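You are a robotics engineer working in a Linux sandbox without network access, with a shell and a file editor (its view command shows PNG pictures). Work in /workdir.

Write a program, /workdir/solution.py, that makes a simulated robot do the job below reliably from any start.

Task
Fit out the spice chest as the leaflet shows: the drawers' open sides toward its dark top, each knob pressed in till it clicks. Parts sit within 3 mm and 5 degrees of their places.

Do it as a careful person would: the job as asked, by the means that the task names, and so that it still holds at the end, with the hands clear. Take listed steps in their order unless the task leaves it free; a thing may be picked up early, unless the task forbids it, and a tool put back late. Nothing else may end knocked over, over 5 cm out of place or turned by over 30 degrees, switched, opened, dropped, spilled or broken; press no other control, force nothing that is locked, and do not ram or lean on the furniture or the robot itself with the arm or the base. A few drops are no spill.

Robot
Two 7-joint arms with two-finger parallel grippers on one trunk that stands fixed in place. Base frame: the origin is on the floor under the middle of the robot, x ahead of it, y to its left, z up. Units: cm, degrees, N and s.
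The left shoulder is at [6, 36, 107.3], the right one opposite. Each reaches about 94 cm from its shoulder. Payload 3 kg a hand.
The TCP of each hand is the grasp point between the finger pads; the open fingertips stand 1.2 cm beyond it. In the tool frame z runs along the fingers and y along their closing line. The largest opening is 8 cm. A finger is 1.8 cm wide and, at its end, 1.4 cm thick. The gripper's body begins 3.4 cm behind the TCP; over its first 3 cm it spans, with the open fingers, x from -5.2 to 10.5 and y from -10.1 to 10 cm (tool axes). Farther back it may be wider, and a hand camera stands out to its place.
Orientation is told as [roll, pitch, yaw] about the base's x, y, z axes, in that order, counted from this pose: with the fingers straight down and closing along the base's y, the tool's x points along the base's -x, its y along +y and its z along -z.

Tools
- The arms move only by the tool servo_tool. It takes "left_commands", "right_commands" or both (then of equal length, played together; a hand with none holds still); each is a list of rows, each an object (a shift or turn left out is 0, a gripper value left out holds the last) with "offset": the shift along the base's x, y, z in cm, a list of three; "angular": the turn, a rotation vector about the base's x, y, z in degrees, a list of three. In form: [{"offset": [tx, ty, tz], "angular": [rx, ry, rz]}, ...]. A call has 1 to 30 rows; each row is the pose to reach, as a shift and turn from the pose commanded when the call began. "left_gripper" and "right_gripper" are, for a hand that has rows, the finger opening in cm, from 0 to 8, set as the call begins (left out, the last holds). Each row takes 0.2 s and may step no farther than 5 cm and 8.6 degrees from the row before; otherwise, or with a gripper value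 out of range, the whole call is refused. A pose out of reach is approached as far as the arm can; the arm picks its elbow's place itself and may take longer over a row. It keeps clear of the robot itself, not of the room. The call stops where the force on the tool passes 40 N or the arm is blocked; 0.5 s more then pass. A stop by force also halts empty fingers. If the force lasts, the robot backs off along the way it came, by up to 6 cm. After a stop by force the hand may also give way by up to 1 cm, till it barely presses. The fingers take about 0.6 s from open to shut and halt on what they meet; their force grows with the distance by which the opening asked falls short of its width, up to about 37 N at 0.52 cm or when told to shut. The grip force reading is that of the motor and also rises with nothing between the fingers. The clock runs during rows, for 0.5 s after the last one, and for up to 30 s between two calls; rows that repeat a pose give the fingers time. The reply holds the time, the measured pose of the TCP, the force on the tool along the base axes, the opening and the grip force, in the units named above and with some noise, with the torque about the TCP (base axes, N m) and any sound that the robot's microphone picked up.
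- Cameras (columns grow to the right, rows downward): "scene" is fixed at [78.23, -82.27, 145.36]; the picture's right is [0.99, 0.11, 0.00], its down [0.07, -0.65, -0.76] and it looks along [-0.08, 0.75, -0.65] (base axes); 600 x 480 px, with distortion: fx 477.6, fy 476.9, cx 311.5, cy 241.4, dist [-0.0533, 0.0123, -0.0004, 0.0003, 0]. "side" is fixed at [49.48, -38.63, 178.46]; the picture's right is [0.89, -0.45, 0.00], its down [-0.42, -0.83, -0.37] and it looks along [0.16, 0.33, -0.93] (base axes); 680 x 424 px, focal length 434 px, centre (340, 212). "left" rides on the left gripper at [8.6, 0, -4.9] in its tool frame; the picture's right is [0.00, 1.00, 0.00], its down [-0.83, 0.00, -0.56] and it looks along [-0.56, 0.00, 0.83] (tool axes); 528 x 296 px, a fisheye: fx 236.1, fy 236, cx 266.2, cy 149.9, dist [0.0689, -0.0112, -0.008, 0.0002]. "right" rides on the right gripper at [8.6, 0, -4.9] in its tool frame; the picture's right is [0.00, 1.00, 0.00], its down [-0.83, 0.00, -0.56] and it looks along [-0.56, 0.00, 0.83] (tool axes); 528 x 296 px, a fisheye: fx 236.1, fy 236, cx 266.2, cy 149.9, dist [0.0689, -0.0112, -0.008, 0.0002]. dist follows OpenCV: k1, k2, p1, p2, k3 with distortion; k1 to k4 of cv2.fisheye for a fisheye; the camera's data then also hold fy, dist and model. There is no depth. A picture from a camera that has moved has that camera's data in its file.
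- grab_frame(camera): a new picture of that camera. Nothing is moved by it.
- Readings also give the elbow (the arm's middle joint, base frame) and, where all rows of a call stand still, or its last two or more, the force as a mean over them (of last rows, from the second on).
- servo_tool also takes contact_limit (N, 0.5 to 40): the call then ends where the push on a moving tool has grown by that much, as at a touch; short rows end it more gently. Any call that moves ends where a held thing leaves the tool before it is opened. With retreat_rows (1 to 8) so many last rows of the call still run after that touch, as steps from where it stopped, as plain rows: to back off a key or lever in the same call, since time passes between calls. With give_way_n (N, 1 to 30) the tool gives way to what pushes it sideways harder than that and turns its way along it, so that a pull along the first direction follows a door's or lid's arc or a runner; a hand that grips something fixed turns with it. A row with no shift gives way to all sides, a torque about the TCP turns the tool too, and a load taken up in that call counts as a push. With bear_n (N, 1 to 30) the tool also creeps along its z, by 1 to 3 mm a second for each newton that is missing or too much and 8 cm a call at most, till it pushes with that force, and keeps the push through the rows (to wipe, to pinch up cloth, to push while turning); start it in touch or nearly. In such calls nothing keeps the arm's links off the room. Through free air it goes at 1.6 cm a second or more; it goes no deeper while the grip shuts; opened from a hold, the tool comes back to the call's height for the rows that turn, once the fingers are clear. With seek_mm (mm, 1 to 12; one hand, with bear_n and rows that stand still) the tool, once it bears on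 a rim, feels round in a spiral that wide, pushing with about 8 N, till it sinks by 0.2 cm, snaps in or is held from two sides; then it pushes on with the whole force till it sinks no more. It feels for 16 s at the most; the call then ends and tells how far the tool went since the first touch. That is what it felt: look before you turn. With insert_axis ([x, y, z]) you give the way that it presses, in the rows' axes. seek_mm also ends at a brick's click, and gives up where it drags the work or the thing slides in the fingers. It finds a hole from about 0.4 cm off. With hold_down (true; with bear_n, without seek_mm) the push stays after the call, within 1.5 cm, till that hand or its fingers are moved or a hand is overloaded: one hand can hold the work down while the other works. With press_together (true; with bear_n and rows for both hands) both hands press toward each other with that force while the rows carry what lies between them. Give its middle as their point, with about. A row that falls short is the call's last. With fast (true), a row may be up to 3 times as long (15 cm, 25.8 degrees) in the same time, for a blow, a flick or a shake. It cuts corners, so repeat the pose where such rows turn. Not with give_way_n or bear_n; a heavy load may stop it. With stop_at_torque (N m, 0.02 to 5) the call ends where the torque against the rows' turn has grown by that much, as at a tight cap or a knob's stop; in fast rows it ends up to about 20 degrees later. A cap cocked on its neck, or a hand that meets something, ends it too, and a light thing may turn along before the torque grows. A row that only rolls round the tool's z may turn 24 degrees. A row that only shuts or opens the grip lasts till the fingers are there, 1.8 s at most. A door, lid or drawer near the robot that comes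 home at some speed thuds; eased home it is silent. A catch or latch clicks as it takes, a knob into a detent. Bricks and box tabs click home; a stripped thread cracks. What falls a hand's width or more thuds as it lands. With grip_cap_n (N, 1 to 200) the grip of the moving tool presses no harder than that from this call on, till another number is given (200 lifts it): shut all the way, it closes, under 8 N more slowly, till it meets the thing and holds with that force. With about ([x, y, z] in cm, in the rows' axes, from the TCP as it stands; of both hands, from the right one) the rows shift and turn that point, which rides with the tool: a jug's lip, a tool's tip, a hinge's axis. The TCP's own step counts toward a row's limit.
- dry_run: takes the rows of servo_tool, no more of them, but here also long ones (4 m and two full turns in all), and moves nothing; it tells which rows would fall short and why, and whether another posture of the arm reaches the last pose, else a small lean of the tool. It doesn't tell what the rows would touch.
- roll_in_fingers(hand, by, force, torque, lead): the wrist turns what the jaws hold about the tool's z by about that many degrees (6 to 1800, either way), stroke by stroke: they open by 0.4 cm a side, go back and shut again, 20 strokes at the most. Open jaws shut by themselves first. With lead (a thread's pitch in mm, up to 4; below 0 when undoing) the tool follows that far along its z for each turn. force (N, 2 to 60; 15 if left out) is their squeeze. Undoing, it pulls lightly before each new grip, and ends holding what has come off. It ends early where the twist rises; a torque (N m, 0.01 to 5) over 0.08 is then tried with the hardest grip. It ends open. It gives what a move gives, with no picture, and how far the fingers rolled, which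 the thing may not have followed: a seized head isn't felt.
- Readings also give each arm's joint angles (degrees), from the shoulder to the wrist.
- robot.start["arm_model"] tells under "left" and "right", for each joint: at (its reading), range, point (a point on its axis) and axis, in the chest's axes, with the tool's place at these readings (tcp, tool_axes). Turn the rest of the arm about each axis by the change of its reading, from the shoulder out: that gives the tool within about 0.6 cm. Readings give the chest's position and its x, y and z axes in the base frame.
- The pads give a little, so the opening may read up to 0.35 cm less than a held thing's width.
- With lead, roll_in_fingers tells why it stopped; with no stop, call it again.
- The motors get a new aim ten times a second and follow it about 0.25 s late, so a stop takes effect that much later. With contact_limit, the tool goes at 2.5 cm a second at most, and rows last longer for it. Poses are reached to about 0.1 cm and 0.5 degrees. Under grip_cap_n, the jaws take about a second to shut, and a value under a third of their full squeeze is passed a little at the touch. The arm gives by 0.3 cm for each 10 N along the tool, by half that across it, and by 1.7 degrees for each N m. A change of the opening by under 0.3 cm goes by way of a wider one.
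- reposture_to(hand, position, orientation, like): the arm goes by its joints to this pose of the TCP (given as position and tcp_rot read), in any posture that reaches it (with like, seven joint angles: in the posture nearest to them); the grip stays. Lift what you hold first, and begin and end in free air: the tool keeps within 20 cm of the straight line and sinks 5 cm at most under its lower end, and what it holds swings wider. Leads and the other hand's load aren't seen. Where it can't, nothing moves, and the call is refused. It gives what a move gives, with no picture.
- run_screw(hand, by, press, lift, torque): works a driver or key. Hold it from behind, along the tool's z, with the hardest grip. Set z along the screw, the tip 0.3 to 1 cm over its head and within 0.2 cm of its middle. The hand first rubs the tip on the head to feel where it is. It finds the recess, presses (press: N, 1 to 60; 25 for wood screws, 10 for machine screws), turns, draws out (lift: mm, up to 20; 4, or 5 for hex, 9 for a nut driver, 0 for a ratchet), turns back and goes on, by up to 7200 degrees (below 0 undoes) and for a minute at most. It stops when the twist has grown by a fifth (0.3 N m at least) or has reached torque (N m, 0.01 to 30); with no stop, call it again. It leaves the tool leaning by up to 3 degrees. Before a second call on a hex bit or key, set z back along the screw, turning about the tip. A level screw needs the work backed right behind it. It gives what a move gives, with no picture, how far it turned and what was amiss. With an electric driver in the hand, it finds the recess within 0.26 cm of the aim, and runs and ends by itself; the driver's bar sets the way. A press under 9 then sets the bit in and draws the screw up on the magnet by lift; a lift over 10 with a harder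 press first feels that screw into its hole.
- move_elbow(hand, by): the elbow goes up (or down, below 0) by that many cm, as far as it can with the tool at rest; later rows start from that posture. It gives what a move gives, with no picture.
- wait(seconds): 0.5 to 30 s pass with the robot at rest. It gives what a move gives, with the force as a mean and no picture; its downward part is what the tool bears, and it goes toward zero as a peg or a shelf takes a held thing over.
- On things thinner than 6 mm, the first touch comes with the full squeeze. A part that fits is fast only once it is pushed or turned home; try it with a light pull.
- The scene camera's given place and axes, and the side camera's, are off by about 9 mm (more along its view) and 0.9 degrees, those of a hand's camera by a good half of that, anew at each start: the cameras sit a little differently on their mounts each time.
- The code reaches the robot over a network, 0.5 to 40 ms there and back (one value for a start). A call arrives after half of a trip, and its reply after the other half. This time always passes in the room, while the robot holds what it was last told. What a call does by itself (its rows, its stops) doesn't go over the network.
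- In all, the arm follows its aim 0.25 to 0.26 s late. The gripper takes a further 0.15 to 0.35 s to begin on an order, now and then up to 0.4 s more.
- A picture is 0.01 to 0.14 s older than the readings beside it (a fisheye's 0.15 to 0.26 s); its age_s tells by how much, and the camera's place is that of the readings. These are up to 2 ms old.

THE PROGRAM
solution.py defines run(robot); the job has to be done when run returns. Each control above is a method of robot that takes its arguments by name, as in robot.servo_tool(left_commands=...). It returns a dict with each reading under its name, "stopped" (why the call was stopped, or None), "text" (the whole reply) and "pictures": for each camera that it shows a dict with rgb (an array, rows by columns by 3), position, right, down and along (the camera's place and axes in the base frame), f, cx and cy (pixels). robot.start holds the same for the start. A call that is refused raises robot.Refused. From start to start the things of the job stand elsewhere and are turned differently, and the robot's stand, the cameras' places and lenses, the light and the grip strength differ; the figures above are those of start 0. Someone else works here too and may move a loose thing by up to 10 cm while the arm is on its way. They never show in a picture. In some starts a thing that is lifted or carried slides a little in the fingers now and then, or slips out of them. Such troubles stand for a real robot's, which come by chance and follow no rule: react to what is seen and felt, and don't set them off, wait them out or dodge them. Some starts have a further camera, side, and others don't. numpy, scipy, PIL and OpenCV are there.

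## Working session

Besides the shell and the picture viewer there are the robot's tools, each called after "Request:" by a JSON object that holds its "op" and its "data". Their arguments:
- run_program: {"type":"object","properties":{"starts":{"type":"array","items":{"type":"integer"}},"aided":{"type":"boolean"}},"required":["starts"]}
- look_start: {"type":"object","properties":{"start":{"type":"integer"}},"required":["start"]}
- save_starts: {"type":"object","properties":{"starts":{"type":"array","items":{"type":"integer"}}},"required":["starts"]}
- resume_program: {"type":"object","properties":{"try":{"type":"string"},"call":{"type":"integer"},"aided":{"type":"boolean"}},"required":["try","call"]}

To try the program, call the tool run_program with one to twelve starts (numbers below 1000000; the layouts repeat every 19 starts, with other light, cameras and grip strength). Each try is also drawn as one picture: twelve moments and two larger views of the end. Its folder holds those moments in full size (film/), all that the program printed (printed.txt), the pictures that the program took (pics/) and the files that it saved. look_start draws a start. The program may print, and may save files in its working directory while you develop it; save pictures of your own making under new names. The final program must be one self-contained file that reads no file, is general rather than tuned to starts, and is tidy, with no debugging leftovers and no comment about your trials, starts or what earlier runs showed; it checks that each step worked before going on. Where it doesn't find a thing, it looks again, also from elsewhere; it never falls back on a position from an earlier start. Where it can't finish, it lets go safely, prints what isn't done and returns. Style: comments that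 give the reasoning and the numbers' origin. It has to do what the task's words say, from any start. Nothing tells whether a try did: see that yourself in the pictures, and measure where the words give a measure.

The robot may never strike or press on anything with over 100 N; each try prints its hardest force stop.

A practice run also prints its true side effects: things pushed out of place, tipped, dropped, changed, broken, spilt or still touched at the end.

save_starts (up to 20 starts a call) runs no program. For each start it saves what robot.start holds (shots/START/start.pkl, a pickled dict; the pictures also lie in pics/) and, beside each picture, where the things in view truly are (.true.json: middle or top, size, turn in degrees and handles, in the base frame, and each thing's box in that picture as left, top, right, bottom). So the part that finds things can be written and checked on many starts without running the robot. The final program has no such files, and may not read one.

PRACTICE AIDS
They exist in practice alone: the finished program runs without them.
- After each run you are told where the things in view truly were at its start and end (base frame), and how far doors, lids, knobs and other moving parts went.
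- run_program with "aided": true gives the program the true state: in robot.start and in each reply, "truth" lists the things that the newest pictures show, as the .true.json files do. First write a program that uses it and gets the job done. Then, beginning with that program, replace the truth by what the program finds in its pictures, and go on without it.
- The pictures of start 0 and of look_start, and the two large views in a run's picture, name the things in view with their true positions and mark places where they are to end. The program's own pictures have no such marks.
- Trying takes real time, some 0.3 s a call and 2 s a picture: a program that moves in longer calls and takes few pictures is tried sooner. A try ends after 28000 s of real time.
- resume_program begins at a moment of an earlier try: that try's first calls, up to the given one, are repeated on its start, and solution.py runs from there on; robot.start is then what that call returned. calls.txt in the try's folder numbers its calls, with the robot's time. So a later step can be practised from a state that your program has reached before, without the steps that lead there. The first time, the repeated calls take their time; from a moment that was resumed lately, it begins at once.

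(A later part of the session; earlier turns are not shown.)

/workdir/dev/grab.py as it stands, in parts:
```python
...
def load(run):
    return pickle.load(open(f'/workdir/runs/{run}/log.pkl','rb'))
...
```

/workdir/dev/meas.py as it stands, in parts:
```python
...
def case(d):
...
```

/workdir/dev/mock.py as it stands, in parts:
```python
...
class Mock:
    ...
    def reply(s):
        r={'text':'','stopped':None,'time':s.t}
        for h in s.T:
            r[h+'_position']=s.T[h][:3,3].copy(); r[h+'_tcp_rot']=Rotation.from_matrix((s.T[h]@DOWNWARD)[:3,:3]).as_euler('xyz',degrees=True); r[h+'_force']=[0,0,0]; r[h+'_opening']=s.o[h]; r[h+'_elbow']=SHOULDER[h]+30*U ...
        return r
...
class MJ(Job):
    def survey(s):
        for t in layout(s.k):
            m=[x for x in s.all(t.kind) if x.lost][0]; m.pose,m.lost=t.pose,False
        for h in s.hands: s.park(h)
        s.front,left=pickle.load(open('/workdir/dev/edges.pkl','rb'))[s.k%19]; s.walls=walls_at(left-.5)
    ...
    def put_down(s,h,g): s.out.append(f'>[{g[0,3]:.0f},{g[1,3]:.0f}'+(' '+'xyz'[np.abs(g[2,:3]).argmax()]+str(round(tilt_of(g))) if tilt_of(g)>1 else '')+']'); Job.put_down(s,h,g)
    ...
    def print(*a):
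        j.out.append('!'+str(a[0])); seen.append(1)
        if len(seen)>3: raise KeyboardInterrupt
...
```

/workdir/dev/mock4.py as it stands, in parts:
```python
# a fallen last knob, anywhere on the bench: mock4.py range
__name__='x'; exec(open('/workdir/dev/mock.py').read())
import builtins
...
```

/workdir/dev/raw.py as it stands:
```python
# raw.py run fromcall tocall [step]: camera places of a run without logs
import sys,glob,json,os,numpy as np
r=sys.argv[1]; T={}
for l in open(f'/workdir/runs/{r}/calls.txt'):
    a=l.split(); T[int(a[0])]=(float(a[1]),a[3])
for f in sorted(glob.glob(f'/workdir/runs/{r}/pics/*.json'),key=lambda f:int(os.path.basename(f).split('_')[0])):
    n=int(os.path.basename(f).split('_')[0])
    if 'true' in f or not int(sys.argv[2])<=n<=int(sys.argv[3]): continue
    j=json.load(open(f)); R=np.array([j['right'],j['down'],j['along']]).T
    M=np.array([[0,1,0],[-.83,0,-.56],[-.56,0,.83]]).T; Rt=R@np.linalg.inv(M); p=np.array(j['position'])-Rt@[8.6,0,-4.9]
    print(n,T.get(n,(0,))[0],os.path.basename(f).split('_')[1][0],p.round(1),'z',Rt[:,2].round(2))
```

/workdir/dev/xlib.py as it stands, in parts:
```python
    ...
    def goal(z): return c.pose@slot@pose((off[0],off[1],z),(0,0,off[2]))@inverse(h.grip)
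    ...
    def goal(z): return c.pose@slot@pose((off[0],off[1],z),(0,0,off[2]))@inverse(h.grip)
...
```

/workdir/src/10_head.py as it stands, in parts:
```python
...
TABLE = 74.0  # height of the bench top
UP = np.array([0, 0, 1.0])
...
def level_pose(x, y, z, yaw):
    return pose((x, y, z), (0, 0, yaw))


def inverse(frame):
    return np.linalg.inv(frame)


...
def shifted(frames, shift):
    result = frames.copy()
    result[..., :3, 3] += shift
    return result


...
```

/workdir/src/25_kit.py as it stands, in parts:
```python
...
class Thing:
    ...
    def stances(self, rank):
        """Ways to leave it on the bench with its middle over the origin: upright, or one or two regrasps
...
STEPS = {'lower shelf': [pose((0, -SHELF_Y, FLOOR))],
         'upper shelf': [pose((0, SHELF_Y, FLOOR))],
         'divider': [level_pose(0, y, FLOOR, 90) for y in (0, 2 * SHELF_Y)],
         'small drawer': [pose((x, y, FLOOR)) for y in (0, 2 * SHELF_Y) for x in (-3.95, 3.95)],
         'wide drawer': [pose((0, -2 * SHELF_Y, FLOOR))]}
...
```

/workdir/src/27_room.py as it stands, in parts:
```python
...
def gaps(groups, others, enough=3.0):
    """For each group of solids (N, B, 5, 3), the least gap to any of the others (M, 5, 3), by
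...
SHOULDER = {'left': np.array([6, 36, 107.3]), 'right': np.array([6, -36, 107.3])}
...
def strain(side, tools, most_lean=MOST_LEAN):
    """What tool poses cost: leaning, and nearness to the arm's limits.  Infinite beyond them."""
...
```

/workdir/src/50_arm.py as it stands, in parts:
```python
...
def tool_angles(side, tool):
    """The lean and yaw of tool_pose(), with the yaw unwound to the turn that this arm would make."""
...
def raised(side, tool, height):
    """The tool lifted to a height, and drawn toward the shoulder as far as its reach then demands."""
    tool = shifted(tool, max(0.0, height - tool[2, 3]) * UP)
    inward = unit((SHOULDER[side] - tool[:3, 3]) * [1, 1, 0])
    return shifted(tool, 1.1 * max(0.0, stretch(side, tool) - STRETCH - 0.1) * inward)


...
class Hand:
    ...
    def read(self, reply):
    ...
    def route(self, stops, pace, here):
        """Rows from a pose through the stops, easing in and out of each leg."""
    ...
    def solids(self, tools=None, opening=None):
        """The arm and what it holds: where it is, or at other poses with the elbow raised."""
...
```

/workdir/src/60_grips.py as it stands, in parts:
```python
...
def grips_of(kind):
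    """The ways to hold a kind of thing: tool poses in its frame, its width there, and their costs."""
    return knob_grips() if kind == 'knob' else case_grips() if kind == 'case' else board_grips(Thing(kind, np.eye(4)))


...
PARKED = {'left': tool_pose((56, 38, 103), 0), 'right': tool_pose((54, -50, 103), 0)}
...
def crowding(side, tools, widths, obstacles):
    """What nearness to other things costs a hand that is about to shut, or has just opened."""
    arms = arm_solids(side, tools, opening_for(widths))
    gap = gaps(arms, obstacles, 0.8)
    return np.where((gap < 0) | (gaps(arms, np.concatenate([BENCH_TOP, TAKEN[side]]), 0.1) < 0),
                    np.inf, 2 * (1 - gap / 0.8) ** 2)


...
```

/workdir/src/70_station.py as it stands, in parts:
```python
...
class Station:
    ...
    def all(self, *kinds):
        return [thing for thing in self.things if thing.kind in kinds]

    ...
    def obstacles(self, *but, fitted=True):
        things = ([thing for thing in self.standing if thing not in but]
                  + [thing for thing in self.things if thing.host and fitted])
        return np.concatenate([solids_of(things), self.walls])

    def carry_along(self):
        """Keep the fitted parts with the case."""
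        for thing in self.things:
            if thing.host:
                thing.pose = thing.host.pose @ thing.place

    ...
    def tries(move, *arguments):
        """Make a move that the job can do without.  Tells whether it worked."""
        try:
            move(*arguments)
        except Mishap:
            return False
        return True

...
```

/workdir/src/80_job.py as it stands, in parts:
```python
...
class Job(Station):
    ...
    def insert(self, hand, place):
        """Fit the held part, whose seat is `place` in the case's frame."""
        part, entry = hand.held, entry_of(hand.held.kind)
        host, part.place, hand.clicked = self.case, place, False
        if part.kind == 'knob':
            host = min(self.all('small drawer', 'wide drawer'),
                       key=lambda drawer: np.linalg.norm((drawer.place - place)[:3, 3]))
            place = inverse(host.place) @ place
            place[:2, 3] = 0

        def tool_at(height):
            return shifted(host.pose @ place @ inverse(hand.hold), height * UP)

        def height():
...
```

```bash
cd /workdir; python3 dev/raw.py 044_start198 510 600; sed -n '/^def viewpoint/,$p' src/60_grips.py; cat src/27_room.py; cat dev/mock.py | head -90
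```

```text
510 733.8 r [77.3 -2.3 89.8] z [ 0.   -0.01 -1.  ]
512 736.8 l [84.6 14.5 96.9] z [-0.02 -0.6  -0.8 ]
520 0 r [77.2 -2.6 85.2] z [ 0.01 -0.01 -1.  ]
522 0 l [84.6 14.5 96.9] z [-0.03 -0.6  -0.8 ]
538 0 l [66.5 23.5 82.4] z [ 0.12 -0.01 -0.99]
543 0 l [66.8 23.8 75.5] z [ 0.11 -0.01 -0.99]
553 0 l [ 60.2 -22.7  77.5] z [ 0.   -0.12 -0.99]
555 0 r [ 75.  -16.2  91.8] z [-0.36 -0.13 -0.92]
563 0 l [ 59.9 -23.   82.4] z [-0.01 -0.16 -0.99]
def viewpoint(hand, target, merits, obstacles):
    """The cost and tool pose of this hand's best view of a target, given a merit for each of EYES."""
    tools = shifted(VIEW_TOOLS, target)
    way = np.linalg.norm(tools[..., :3, 3] - hand.tool[:3, 3], axis=-1)
    way += 0.1 * np.abs(posture(hand.side, tools)[1] - posture(hand.side, hand.tool)[1])
    across = ramp(-np.sign(SHOULDER[hand.side][1]) * tools[..., 1, 3], 20, 40)  # it would fence the other arm in
    costs = (0.08 * strain(hand.side, tools, 50) + hand.reluctance(tools)
             + 0.004 * way + 2 * across - merits[:, None]).ravel()
    tools, order = tools.reshape(-1, 4, 4), np.argsort(costs)
    for start in range(0, np.isfinite(costs).sum(), 100):
        batch = order[start:start + 100]
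        clear = batch[gaps(hand.solids(tools[batch], 8.0),
                           np.concatenate([obstacles, CLUTTER, TAKEN[hand.side]])) > 2.0]
        if len(clear):
            return costs[clear[0]], tools[clear[0]]
    return np.inf, None


# ---------------------------------------------------------------------------------------------
# Room and reach.  A solid is a box in the base frame: its three axes, its middle and its half sides.
# ---------------------------------------------------------------------------------------------
def solids(boxes, frames):
    """Boxes (..., B, 2, 3) given in frames (..., 4, 4), as solids (..., B, 5, 3)."""
    axes = np.swapaxes(frames[..., :3, :3], -1, -2)
    middles = boxes.mean(axis=-2) @ axes + frames[..., None, :3, 3]
    result = np.empty(middles.shape[:-1] + (5, 3), np.float32)
    result[..., :3, :], result[..., 3, :] = axes[..., None, :, :], middles
    result[..., 4, :] = (boxes[..., 1, :] - boxes[..., 0, :]) / 2
    return result


NOTHING = np.empty((0, 5, 3), np.float32)


def solids_of(things):
    return np.concatenate([solids(thing.shape.boxes, thing.pose) for thing in things] + [NOTHING])


def grown(shapes, margin):
    result = shapes.copy()
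    result[..., 4, :] += margin
    return result


def gaps(groups, others, enough=3.0):
    """For each group of solids (N, B, 5, 3), the least gap to any of the others (M, 5, 3), by
    separating axes; negative where they overlap.  Gaps over `enough` are not worked out."""
    result = np.full(len(groups), enough)
    spans = [(np.abs(shapes[..., :3, :]) * shapes[..., 4, :, None]).sum(axis=-2) for shapes in (groups, others)]
    near = np.ones(groups.shape[:2] + (len(others),), bool)
    for k in range(3):
        near &= np.abs(groups[:, :, None, 3, k] - others[:, 3, k]) < spans[0][:, :, None, k] + spans[1][:, k] + enough
    group, member, other = np.nonzero(near)
    first, second = groups[group, member], others[other]
    turn = first[:, :3] @ second[:, :3].transpose(0, 2, 1)
    size, a, b = np.abs(turn), first[:, 4], second[:, 4]
    way = np.einsum('nij,nj->ni', first[:, :3], second[:, 3] - first[:, 3])
    gap = np.maximum((np.abs(way) - a - np.einsum('nij,nj->ni', size, b)).max(axis=1),
                     (np.abs(np.einsum('ni,nij->nj', way, turn)) - b - np.einsum('ni,nij->nj', a, size)).max(axis=1))
    for i, j in itertools.product(range(3), repeat=2):
        (i1, i2), (j1, j2) = ((i + 1) % 3, (i + 2) % 3), ((j + 1) % 3, (j + 2) % 3)
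        apart = (np.abs(way[:, i2] * turn[:, i1, j] - way[:, i1] * turn[:, i2, j]) - a[:, i1] * size[:, i2, j]
                 - a[:, i2] * size[:, i1, j] - b[:, j1] * size[:, i, j2] - b[:, j2] * size[:, i, j1])
        sine = np.hypot(turn[:, i1, j], turn[:, i2, j])
        gap = np.maximum(gap, np.where(sine > 0.05, apart / (sine + 1e-9), -np.inf))
    np.minimum.at(result, group, gap)
    return result


def block(*limits):
    return solids(box(*limits)[None], np.eye(4))


BENCH_TOP = block(45, 130, -130, 80, TABLE - 20, TABLE)
LEAFLET = block(100, 130, -130, 80, TABLE, 102)  # it leans away at the back of the bench


def walls_at(left):
    """What stands round the bench: the leaflet, and the wall on the left, which runs on past the robot."""
    return np.concatenate([LEAFLET, block(-10, 130, left, 90, TABLE, 200)])


SHOULDER = {'left': np.array([6, 36, 107.3]), 'right': np.array([6, -36, 107.3])}
# The wrist lies 20.7 behind the TCP and 8.8 off the tool's axis, toward the shoulder, and the arm
# stretches until it is 71.9 from the shoulder.
WRIST_BACK, WRIST_OFF, STRETCH = 20.7, 8.8, 71.7
FOLDED = 42  # with the wrist nearer than this, the elbow swings back and may go out to the wall
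UPPER_ARM, FOREARM, CRANK = 32.7, 39.3, np.radians(12)  # the forearm's axis passes above the elbow joint
ROLL_MIDDLE, ROLL_RANGE = {'left': -45, 'right': 45}, 152  # the last joint's, counted from the wrist's side
MOST_LEAN = 55  # of the tool; up to here these figures agree with the arm's readings


def posture(side, tools):
    """For tool poses: the wrist's place, the last joint's turn from its middle, and the tool's lean."""
    axis = tools[..., :3, 2]
    back = tools[..., :3, 3] - WRIST_BACK * axis
    inward = SHOULDER[side] - back - [0, 0, 10]  # the forearm bends down onto the tool, not up
    inward = unit(inward - (inward * axis).sum(axis=-1, keepdims=True) * axis)
    roll = np.degrees(np.arctan2((inward * tools[..., :3, 1]).sum(axis=-1), (inward * tools[..., :3, 0]).sum(axis=-1)))
    return (back + WRIST_OFF * inward, wrapped(roll - ROLL_MIDDLE[side]),
            np.degrees(np.arccos(np.clip(-axis[..., 2], -1, 1))))


def stretch(side, tools):
    return np.linalg.norm(posture(side, tools)[0] - SHOULDER[side], axis=-1)


def upright_stretch(side, points):
    """The stretch with the fingers straight down at these points."""
    way = np.asarray(points) - SHOULDER[side]
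    return np.hypot(np.hypot(way[..., 0], way[..., 1]) - WRIST_OFF, way[..., 2] + WRIST_BACK)


def forearm_slant(length):
    """The angle between the forearm and the line from the shoulder to the wrist, when that is this long."""
    return np.arccos(np.clip((length ** 2 + FOREARM ** 2 - UPPER_ARM ** 2) / (2 * length * FOREARM), -1, 1)) + CRANK


def strain(side, tools, most_lean=MOST_LEAN):
    """What tool poses cost: leaning, and nearness to the arm's limits.  Infinite beyond them."""
    wrist, roll, lean = posture(side, tools)
    line, length = unit(wrist - SHOULDER[side]), np.linalg.norm(wrist - SHOULDER[side], axis=-1)
    cost = (lean / 25) ** 2 + ramp(length, STRETCH - 2.2, STRETCH) + ramp(np.abs(roll), ROLL_RANGE - 40, ROLL_RANGE)
    # The wrist may flip over where the tool comes to point higher than the forearm.
    slant = forearm_slant(length)[..., None]
    above = np.sin(slant) * line + np.cos(slant) * unit(UP - line * line[..., 2:])
    cost += 2 * ramp((above * tools[..., :3, 2]).sum(axis=-1), -0.2, 0.3)
    return np.where((length > STRETCH) | (length < FOLDED) | (np.abs(roll) > ROLL_RANGE) | (lean > most_lean),
                    np.inf, cost)


def swivel_of(side, tool, elbow):
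    """How far the elbow has swung about the line from the shoulder to the wrist, from its highest place."""
    line = unit(posture(side, tool)[0] - SHOULDER[side])
    level = unit(np.cross(UP, line))
    return np.arctan2(level @ (elbow - SHOULDER[side]), np.cross(line, level) @ (elbow - SHOULDER[side]))


def arm_solids(side, tools, opening, swivel=0.0):
    """Hand, wrist and forearm at tool poses (N, 4, 4), with the margins that they have to keep."""
    hand = grown(solids(hand_boxes(opening), tools), np.where(FINGERS, 0.05, 0.4)[:, None])
    axis, wrist = tools[:, :3, 2], posture(side, tools)[0]
    for _ in range(2):
        line, length = unit(wrist - SHOULDER[side]), np.linalg.norm(wrist - SHOULDER[side], axis=1, keepdims=True)
        level = unit(np.cross(UP, line))
        slant, above = forearm_slant(length), np.cos(swivel) * np.cross(line, level) + np.sin(swivel) * level
        forearm, elbow = np.sin(slant) * above - np.cos(slant) * line, np.cross(above, line)
        # The wrist's hinge is square to the forearm and the tool's axis.  Where these are nearly in line
        # it stays like the elbow's, and where the tool points higher still, the wrist bends backward.
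        hinge = np.cross(axis, forearm)
        bent = ramp(np.linalg.norm(hinge, axis=1, keepdims=True), 0.1, 0.35)
        hinge = unit(hinge) * np.where((hinge * elbow).sum(axis=1, keepdims=True) > -0.1, 1, -1)
        aside = unit(np.cross(bent * hinge + (1 - bent) * elbow, axis))
        wrist = tools[:, :3, 3] - WRIST_BACK * axis + WRIST_OFF * aside
    frames = np.tile(np.eye(4), (2, len(tools), 1, 1))
    for frame, along in zip(frames, (forearm, aside)):
        third = unit(np.cross(along, np.cross(axis, aside)))
        frame[:, :3] = np.stack([along, np.cross(third, along), third, wrist], axis=2)
    # The forearm ends in a plate on the side toward the other arm; at the elbow it bulges the other way.
    inner = {'left': -1, 'right': 1}[side]
    forearm = np.array([box(14, 44, -5.5, 5.5, -5.5, 5.5), box(-4.5, 24, 0, 12 * inner, -4.5, 4.5),
                        box(34, 42, 0, -10.5 * inner, -3, 3)])
    return np.concatenate([hand, solids(forearm, frames[0]),
                           solids(box(-13, 4.5, -5.5, 5.5, -8, 5)[None], frames[1])], axis=1)


exec(open('/workdir/dev/lib.py').read())
Ls=pickle.load(open('/workdir/dev/layouts.pkl','rb'))
def short(t): return ''.join(w[0] for w in t.kind.split())
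class Mock:
    class Refused(Exception): pass
    def __init__(s,k):
        st=pickle.load(open(f'/workdir/shots/{k%19}/start.pkl','rb')); s.T={h:tool_of(st,h) for h in('left','right')}; s.o={'left':8.,'right':8.}; s.t=0; s.w=0; s.n=0; s.start=s.reply(); s.notes=[]
    def reply(s):
        r={'text':'','stopped':None,'time':s.t}
        for h in s.T:
            r[h+'_position']=s.T[h][:3,3].copy(); r[h+'_tcp_rot']=Rotation.from_matrix((s.T[h]@DOWNWARD)[:3,:3]).as_euler('xyz',degrees=True); r[h+'_force']=[0,0,0]; r[h+'_opening']=s.o[h]; r[h+'_elbow']=SHOULDER[h]+30*UP; r[h+'_joint angles']=[0,0,0,90,0,50,0]
        return r
    def move_elbow(s,**k): return s.reply()
    def wait(s,seconds): s.t+=seconds; return s.reply()
    def servo_tool(s,**k):
        s.n+=1
        for h in s.T:
            if h+'_commands' in k:
                T0=s.T[h]; prev=T0
                if h+'_gripper' in k: s.o[h]=k[h+'_gripper'] or s.w; s.w=0
                for r in k[h+'_commands']:
                    T=pose(T0[:3,3]+r['offset'],r['angular']); T[:3,:3]=T[:3,:3]@T0[:3,:3]; s.t+=.2
                    assert np.linalg.norm(T[:3,3]-prev[:3,3])<5 and np.linalg.norm(turn_between(prev,T))<8.6
                    if stretch(h,T)>71.9: s.notes.append(f'stretch{stretch(h,T):.1f}')
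                    if abs(posture(h,T)[1])>162: s.notes.append(f'roll{posture(h,T)[1]:.0f}')
                    prev=T
                s.T[h]=T; s.t+=.5
        return s.reply()
def layout(k):
    th=truth_things([Ls[k%19]])
    if not any(t.kind=='rest' for t in th):
        u=[t for t in th if t.kind=='upper shelf'][0]; th.append(Thing('rest',shifted(u.pose,-.7*UP)))
    if k>=19:   # perturbed copies
        rng=np.random.default_rng(k)
        for t in th:
            if t.kind in('case','knob') or 'drawer' in t.kind:
                for _ in range(30):
                    p=t.pose; t.pose=shifted(p@level_pose(0,0,0,rng.uniform(-180,180) if t.kind!='case' else rng.choice([0,0,90,-90,180])+rng.uniform(-30,30)),np.r_[rng.uniform(-6,6,2),0])
                    if gaps(solids(t.bounds,t.pose)[None],np.concatenate([solids(o.bounds,o.pose) for o in th if o is not t]))[0]>1.5 and t.corners[:,0].min()>53.5 and min(np.linalg.norm(t.middle-SHOULDER[s]) for s in SHOULDER)<93.5 and (t.kind!='case' or t.middle[0]<84): break
                    t.pose=p
    return th
class MJ(Job):
    def survey(s):
        for t in layout(s.k):
            m=[x for x in s.all(t.kind) if x.lost][0]; m.pose,m.lost=t.pose,False
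        for h in s.hands: s.park(h)
        s.front,left=pickle.load(open('/workdir/dev/edges.pkl','rb'))[s.k%19]; s.walls=walls_at(left-.5)
    def confirm(s,*a): return 1
    def gauge(s,*a): return 1
    def review(s,p): pass
    def press(s,h,p): p.home=True
    def inspect(s): pass
    def pinch(s,plan,ready,off):
        h=plan.hand; T=plan.thing.pose@plan.pick; sk=np.linalg.norm(turn_between(plan.pick,plan.grip)); ln=posture(h.side,T)[2]
        s.out.append(('=>' if h.other.held else '')+f'{h.side[0].upper()}{short(plan.thing)}'+(f'{ln:.0f}°' if ln>1 else '')+(f'sk{sk:.0f}' if sk>1 else '')+('x' if plan.width>6.9 else '')+('S%.1f'%plan.width if plan.thing.kind=='knob' and abs(plan.grip[2,1])>.01 else '')+(f'({plan.cost:.1f})' if plan.cost>3 else ''))
        s.robot.w=plan.width; Job.pinch(s,plan,ready,off)
    def drag(s,t):
        m=t.middle; ok=Job.drag(s,t)
        if ok:
            s.out.append(f'drag{(t.middle-m)[:2].round()}'); t.lost=False
            if gaps(solids(t.bounds,t.bedded()[0])[None],s.obstacles(t))[0]>-.1: t.pose=t.bedded()[0]
        return ok
    def put_down(s,h,g): s.out.append(f'>[{g[0,3]:.0f},{g[1,3]:.0f}'+(' '+'xyz'[np.abs(g[2,:3]).argmax()]+str(round(tilt_of(g))) if tilt_of(g)>1 else '')+']'); Job.put_down(s,h,g)
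    def slide(s,b,r,sh):
        ok=Job.slide(s,b,r,sh)
        if ok: s.out.append(f'~{b.kind}[{sh[0]:.0f},{sh[1]:.0f}]')
        return ok
    def watch(s,*a):
        w=Job.watch(s,*a)
        if not w: s.out.append('nw')
        return w
support=lambda *a:(1,50)
Hand.look=lambda s:s.read(s.robot.wait(.6))
if __name__=='__main__':
  for k in eval(sys.argv[1]):
    r=Mock(k); j=MJ(r); j.k=k; j.robot=r; j.out=[]; t0=time.time()
    import builtins; seen=[]
    def print(*a):
        j.out.append('!'+str(a[0])); seen.append(1)
        if len(seen)>3: raise KeyboardInterrupt
    try: j.work()
    except KeyboardInterrupt: pass
    builtins.print(k,'OK' if all(t.host for t in j.all(*STEPS)) else 'FAIL',f'cpu{time.time()-t0:.0f} t{r.t:.0f} n{r.n}',' '.join(j.out),sorted(set(r.notes))[::3] or '',flush=True)
```

```bash
cd /workdir; grep -n "PARKED\|TAKEN" src/*.py; sed -n '/^PARKED/,/^def viewpoint/p' src/60_grips.py; cat dev/mock4.py dev/mock.sh; cat > /tmp/b.py <<'EOF'
import sys; sys.argv=['x']
__name__='m'
exec(open('/workdir/dev/mock.py').read())
import json
def tool_from(f):
    j=json.load(open(f)); R=np.array([j['right'],j['down'],j['along']]).T
    M=np.array([[0,1,0],[-.829,0,-.559],[-.559,0,.829]]).T; Rt=Rotation.from_matrix(R@np.linalg.inv(M)).as_matrix(); T=np.eye(4); T[:3,:3]=Rt; T[:3,3]=np.array(j['position'])-Rt@[8.6,0,-4.9]; return T
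r=Mock(8); D='/workdir/runs/044_start198/pics/'
r.T={'left':tool_from(D+'563_left.json'),'right':tool_from(D+'555_right.json')}; r.o['left']=3.3; r.start=r.reply()
j=MJ(r); j.k=8; j.robot=r; j.out=[]; j.park=lambda h:None; j.survey(); del j.park
L,R=j.hands
for h in j.hands: print(h.side,h.tool[:3,3],tool_angles(h.side,h.tool),h.swivel)
print('gap',gaps(L.solids(),R.solids()[0],10))
for h in j.hands:
  for ht in (0,90,100,110):
    a,b=raised(h.side,h.aim,ht),raised(h.side,PARKED[h.side],ht)
    print(h.side,ht,gaps(h.solids([h.aim]+h.route([a],.4,h.aim)),h.other.solids()[0],10).round(1)[::2],gaps(h.solids([a]+h.route([b],.4,a)),h.other.solids()[0],10).round(1)[::3])
EOF
python3 /tmp/b.py
```

```text
src/60_grips.py:111:PARKED = {'left': tool_pose((56, 38, 103), 0), 'right': tool_pose((54, -50, 103), 0)}
src/60_grips.py:112:TAKEN = {side: grown(arm_solids(other, np.array([shifted(PARKED[other], -drop * UP) for drop in (0, 8)]), 8.0),
src/60_grips.py:121:    return np.where((gap < 0) | (gaps(arms, np.concatenate([BENCH_TOP, TAKEN[side]]), 0.1) < 0),
src/60_grips.py:273:                           np.concatenate([obstacles, CLUTTER, TAKEN[hand.side]])) > 2.0]
src/70_station.py:105:        target = shifted(PARKED[hand.side], higher * UP)
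PARKED = {'left': tool_pose((56, 38, 103), 0), 'right': tool_pose((54, -50, 103), 0)}
TAKEN = {side: grown(arm_solids(other, np.array([shifted(PARKED[other], -drop * UP) for drop in (0, 8)]), 8.0),
                     2.0).reshape(-1, 5, 3)
         for side, other in (('left', 'right'), ('right', 'left'))}


def crowding(side, tools, widths, obstacles):
    """What nearness to other things costs a hand that is about to shut, or has just opened."""
    arms = arm_solids(side, tools, opening_for(widths))
    gap = gaps(arms, obstacles, 0.8)
    return np.where((gap < 0) | (gaps(arms, np.concatenate([BENCH_TOP, TAKEN[side]]), 0.1) < 0),
                    np.inf, 2 * (1 - gap / 0.8) ** 2)


# Tool poses with the fingertips at the origin.
POKES = np.array([tool_pose((0, 0, 0), yaw, lean * level_pose(0, 0, 0, angle)[:2, 0]) @ pose((0, 0, -FINGERTIP))
                  for yaw in range(0, 360, 15) for lean in (0, 15, 30, 45)
                  for angle in range(0, 360 if lean else 1, 45)])


def poking(hand, tools, obstacles):
    """What tool poses cost a hand with shut fingers."""
    return strain(hand.side, tools) + crowding(hand.side, tools, np.full(len(tools), -1.5), obstacles)


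# `pick` and `grip` are tool poses in the thing's frame: before and after the fingers shut.
Plan = collections.namedtuple('Plan', 'cost hand thing pick grip width goal')


class Holds:
    """The grips by which a hand can take a thing where it is, or the one in which it has it.  With
    `ends`, only those in which it could be brought to one of these poses, turned about the vertical.
    `ways` takes the place of the grips of its kind."""

    def __init__(self, hand, thing, obstacles, ends=None, ways=None):
        self.hand, self.thing, self.obstacles = hand, thing, obstacles
        if hand.held is thing:
            self.picks = self.grips = inverse(hand.hold)[None]
            self.widths, self.costs = np.array([hand.width]), np.zeros(1)
            return
        grips, widths, costs = ways or grips_of(thing.kind)
        picks = grips
        if thing.kind in STEPS and thing.kind != 'knob' and upright_stretch(hand.side, thing.middle) > STRETCH - 1:
            # Leaning adds reach.  A part may be taken askew, since it tips into line as the fingers shut;
            # a board has 6 degrees of play in the rest.
            some = np.flatnonzero((widths < 5) & (costs < 1))
            for skew in (-4, 4) if thing.kind in BOARDS else (-10, -5, 5, 10):
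                picks = np.concatenate([picks, grips[some] @ pose(turn=(skew, 0, 0))])
                grips, widths = np.concatenate([grips, grips[some]]), np.r_[widths, widths[some]]
                costs = np.r_[costs, costs[some] + 0.25 * abs(skew)]
        tools = thing.pose @ picks
        costs = costs + strain(hand.side, tools) + hand.reluctance(tools)
        if ends is not None:
            costs[(np.array(ends)[:, 2, :3] @ grips[:, :3, 2].T).min(axis=0) > -np.cos(np.radians(MOST_LEAN))] = np.inf
        open_ = np.isfinite(costs)
        costs[open_] += crowding(hand.side, tools[open_], widths[open_], obstacles)
        keep = np.isfinite(costs)
        self.picks, self.grips, self.widths, self.costs = picks[keep], grips[keep], widths[keep], costs[keep]

    def best(self, goals, extra=0.0, spare=0.0, most_lean=MOST_LEAN):
        """The cheapest grip that also brings the thing to one of the goals, or at least to `spare`
        above it.  `extra` is each goal's own cost."""
        side = self.hand.side
        tools = shifted(np.array(goals)[:, None] @ self.grips, spare * UP)
        costs = self.costs + strain(side, tools, most_lean) + self.hand.reluctance(tools) + np.reshape(extra, (-1, 1))
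        costs = np.where(stretch(side, shifted(tools, 6 * UP)) > STRETCH, np.inf, costs).ravel()  # it comes from above
        tools, order, best = tools.reshape(-1, 4, 4), np.argsort(costs), None
        for start in range(0, min(3000, np.isfinite(costs).sum()), 150):
            batch = order[start:start + 150]
            if best and costs[batch[0]] >= best.cost:
                break
            total = costs[batch] + crowding(side, tools[batch], self.widths[batch % len(self.grips)], self.obstacles)
            if total.min() < (best.cost if best else np.inf):
                goal, k = divmod(batch[total.argmin()], len(self.grips))
                best = Plan(total.min(), self.hand, self.thing, self.picks[k], self.grips[k],
                            self.widths[k], goals[goal])
        return best


def cheapest(plans):
    return min(filter(None, plans), key=lambda plan: plan.cost, default=None)


def meeting(part, tools, obstacles, place):
    """The cost and pose of the best way for a part to be in both hands near a place: both lean alike,
    toward each other.  `tools` gives, for each hand, its grip and opening."""
    left, right = (tools[hand][0][:3, 2] for hand in sorted(tools, key=lambda hand: hand.side))
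    middle = frame_of(np.mean([grip[:3, 3] for grip, _ in tools.values()], axis=0),
                      unit(right - left), unit(left + right))
    frames = np.array([tool_pose(place + shift, yaw, (0, -lean)) for yaw in range(-75, 76, 15) for lean in (0, 15)
                       for shift in itertools.product((0, 5), (-8, 0, 8), (0, 4, 8))]) @ inverse(middle)
    costs, arms = 0.1 * (frames[:, :3, 3] - place)[:, 2], {}
    for hand, (grip, opening) in tools.items():
        costs += strain(hand.side, frames @ grip) + 0.01 * strain(hand.side, drawn_back(frames @ grip, 8))
        costs += hand.reluctance(frames @ grip)
        arms[hand] = arm_solids(hand.side, frames @ grip, opening)
        costs[gaps(np.concatenate([arms[hand], solids(part.bounds, frames)], axis=1), obstacles) < 2.5] = np.inf
    for k in np.argsort(costs)[:min(20, np.isfinite(costs).sum())]:
        # One hand has to come and the other to go, each along its own axis.
        if all((gaps(arm_solids(hand.side, np.array([drawn_back(frames[k] @ grip, back) for back in (0, 4, 8)]),
                                opening), arms[hand.other][k]) > [1.5, 1.5, 2.5]).all()
               for hand, (grip, opening) in tools.items()):
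            return costs[k], frames[k]
    return np.inf, None


def passing(holds, seats, place):
    """Plans for the giver and the taker that pass a part on in the air, into a grip that can bring it
    to one of the seats, or at least stand it upright."""
    part, giver, taker = holds.thing, holds.hand, holds.hand.other
    grips, widths, costs = grips_of(part.kind)
    tools = np.array(seats)[:, None] @ grips
    lean = posture(taker.side, tools)[2].min(axis=0)
    costs = costs + np.minimum(strain(taker.side, tools, 32).min(axis=0),
                               np.where(lean < 46, 4 + (lean / 25) ** 2, np.inf))
    useful = np.argsort(costs)[:min(600, np.isfinite(costs).sum())]
    hands = [solids(hand_boxes(opening_for(widths[useful])), drawn_back(grips[useful], back)) for back in (0, 4, 8)]
    pairs = []
    for k in np.argsort(holds.costs)[:60]:
        apart = np.degrees(np.arccos(np.clip(grips[useful, :3, 2] @ holds.grips[k, :3, 2], -1, 1)))
        room = gaps(np.concatenate(hands, axis=1), solids(hand_boxes(opening_for(holds.widths[k])), holds.grips[k]))
        total = holds.costs[k] + costs[useful] + 2 * (apart / 50) ** 2 - 0.5 * room
        total[(room < 1.5) | (apart < 45) | (apart > 2 * MOST_LEAN)] = np.inf
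        pairs += [(total[n], k, useful[n]) for n in np.argsort(total)[:3] if np.isfinite(total[n])]
    options = []
    for total, k, n in sorted(pairs)[:30]:
        both = {giver: (holds.grips[k], opening_for(holds.widths[k])), taker: (grips[n], opening_for(widths[n]))}
        cost, frame = meeting(part, both, holds.obstacles, place)
        if frame is not None:
            cost += holds.costs[k] + costs[n]
            options.append((Plan(cost, giver, part, holds.picks[k], holds.grips[k], holds.widths[k], frame),
                            Plan(cost, taker, part, grips[n], grips[n], widths[n], frame)))
    return min(options, key=lambda plans: plans[0].cost, default=None)


def view_table():
    """Places for a hand camera round a target at the origin, and tool poses that aim it there."""
    mount = frame_of((8.6, 0, -4.9), unit(np.array([-0.83, 0, -0.56])), unit(np.array([-0.56, 0, 0.83])))
    eyes, tools = [], []
    for azimuth, zenith, distance in itertools.product(range(0, 360, 20), (12, 30, 44, 56, 64), (21, 26, 31, 37)):
        sight = level_pose(0, 0, 0, azimuth) @ pose(turn=(0, zenith, 0)) @ pose((0, 0, distance)) @ DOWNWARD
        eyes.append(sight[:3, 3])
        tools.append([sight @ pose(turn=(0, 0, roll)) @ inverse(mount) for roll in range(0, 360, 30)])
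    return np.array(eyes), np.array(tools)


EYES, VIEW_TOOLS = view_table()
CLUTTER = block(45, 130, -130, 80, TABLE, TABLE + 10)  # where anything may be, even unseen


def viewpoint(hand, target, merits, obstacles):
# a fallen last knob, anywhere on the bench: mock4.py range
__name__='x'; exec(open('/workdir/dev/mock.py').read())
import builtins
def scene(k):
    rng=np.random.default_rng(k); r=Mock(k); j=MJ(r); j.k=k%19; j.robot=r; j.out=[]; j.survey()
    j.case.pose=level_pose(rng.uniform(68,73),rng.uniform(-9,3),TABLE,rng.uniform(-180,180))
    for kind,places in STEPS.items():
        for t,p in zip(j.all(kind),rng.permutation(places)): t.host,t.place,t.home=j.case,p,True
    j.carry_along(); t=j.all('knob')[0]; t.host=t.place=None; t.home=False
    while True:
        turn=(0,180 if k%2 else LYING,0); t.pose=level_pose(rng.uniform(55,97),rng.uniform(-15,47),0,rng.uniform(-180,180))@pose(turn=turn)
        t.pose[2,3]+=TABLE-to_world(t.pose,t.shape.points)[:,2].min()
        if gaps(solids(t.bounds,t.pose)[None],np.concatenate([j.obstacles(t),solids(j.case.bounds,j.case.pose)]))[0]>0.1 and min(np.linalg.norm(t.middle-SHOULDER[s]) for s in SHOULDER)<96: return j,t
def go(j,t,name):
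    global print
    t0=time.time(); seen=[]; st=f'{name} {t.middle[:2].round()} {"head" if tilt_of(t.pose)>150 else "lie%d"%yaw_of(t.pose)}'.replace('  ',' ')
    def print(*a):
        j.out.append('!'+str(a[0])[9:30]); seen.append(1)
        if len(seen)>2: raise KeyboardInterrupt
    try: j.work()
    except KeyboardInterrupt: pass
    builtins.print('OK' if t.home else 'FAIL',st,f'cpu{time.time()-t0:.0f}',' '.join(j.out),sorted(set(j.robot.notes))[::3] or '',flush=True)
if sys.argv[1:]:
  for k in eval(sys.argv[1]): go(*scene(k),k)
#!/bin/bash
cd /workdir; (python3 dev/mock.py "list($1)[::2]" > tmp/m0.txt 2>&1 & python3 dev/mock.py "list($1)[1::2]" > tmp/m1.txt 2>&1; wait); cat tmp/m0.txt tmp/m1.txt | sort -s -n -k1,1
left [ 59.89  -23.006  82.379] [ -9.083   0.321 -89.913] 0.0
right [ 75.011 -16.188  91.779] [ -7.551  20.979 200.318] 0.0
gap [0]
left 0 [0] [ 0 -1 -3 -4  0  3  7 10 10 10 10 10 10]
left 90 [ 0 -2 -5 -7] [-7 -8 -9 -4  0  4  8 10 10 10 10 10]
left 100 [  0  -2  -6  -8 -12  -9] [ -9 -11  -9  -4   0   3   8  10  10  10  10  10]
left 110 [  0  -2  -6  -8 -12  -9  -9  -8  -9] [-9 -8 -7 -4  0  4  8 10 10 10 10 10]
right 0 [0] [ 0  1  0  0  0  0 -1 -1 -2 -2 -1  0  0  1  1  2  4  5  5  6  8  8  9 10]
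right 90 [0] [ 0  1  0  0  0  0 -1 -1 -2 -2 -1  0  0  1  1  2  4  5  5  6  8  8  9 10]
right 100 [0 2 3 3] [ 3  2  1  0  0 -1 -2 -2 -2 -2 -1  0  1  3  3  4  4  5  6  7  8  9  9 10]
right 110 [0 2 3 2 1 2 2] [ 2  1  1  0  0  1  1  1  1  2  2  2  3  4  5  6  7  7  8  9 10 10 10 10]
```

```bash
cd /workdir; cat > dev/mock5.py <<'EOF'
# can the arms always get apart again after one has watched the other?  mock5.py range
__name__='x'; exec(open('/workdir/dev/mock.py').read())
import builtins
bad=n=w=0; t0=time.time()
for k in eval(sys.argv[1]):
    rng=np.random.default_rng(k); r=Mock(k); j=MJ(r); j.k=k%19; j.robot=r; j.out=[]; j.survey()
    j.case.pose=level_pose(rng.uniform(68,73),rng.uniform(-9,3),TABLE,rng.uniform(-180,180))
    for kind,places in STEPS.items():
        for t,p in zip(j.all(kind),places): t.host,t.place,t.home=j.case,p,True
    j.carry_along(); t=j.all(['knob','small drawer','knob','divider'][k%4])[0]; t.host=t.place=None; t.home=False
    h=j.hands[rng.integers(2)]; G,W,_=grips_of(t.kind)
    while True:
        S=t.stances(rng.integers(2)); goal=level_pose(rng.uniform(58,82),rng.uniform(-48,48),0,rng.uniform(-180,180))@S[rng.integers(len(S))]
        if np.sign(SHOULDER[h.side][1])*goal[1,3]>10: continue
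        t.pose=goal
        if gaps(solids(t.bounds,goal)[None],j.obstacles(t))[0]<2.5: continue
        c=strain(h.side,goal@G)+strain(h.side,shifted(goal@G,6*UP)); ok=np.flatnonzero(np.isfinite(c))
        if not len(ok): continue
        i=ok[np.argmin(c[ok]+rng.uniform(0,40,len(ok)))]
        if np.isfinite(crowding(h.side,(goal@G[i])[None],W[i:i+1],j.obstacles(t))[0]): break
    r.T[h.side]=shifted(goal@G[i],2*UP); r.o[h.side]=W[i]; h.read(r.reply()); h.aim=h.tool.copy(); h.held,h.hold,h.width=t,inverse(G[i]),W[i]
    try: j.put_down(h,goal)
    except Mishap as m: continue
    n+=1; w+='nw' not in j.out; st=[(x.tool[:3,3].round(),tool_angles(x.side,x.tool).round()) for x in j.hands]; g=gaps(h.solids(),h.other.solids()[0])[0]
    a=j.hands[rng.integers(2)]
    if not (j.tries(j.park,a) and j.tries(j.park,a.other)): bad+=1; builtins.print('STUCK',k,h.side,t.kind,*st[0],*st[1],f'{g:.1f}')
    elif r.notes: builtins.print('notes',k,sorted(set(r.notes))[-1])
builtins.print('n',n,'watched',w,'stuck',bad,f'cpu{time.time()-t0:.0f}')
EOF
(timeout 550 python3 dev/mock5.py "range(0,400)" > /tmp/f0.txt 2>&1 & timeout 550 python3 dev/mock5.py "range(400,800)" > /tmp/f1.txt 2>&1; wait); cat /tmp/f0.txt /tmp/f1.txt | sed 's/  */ /g' | grep -v notes | tail -40; cat /tmp/f?.txt | grep -c notes
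```

```text
0
```

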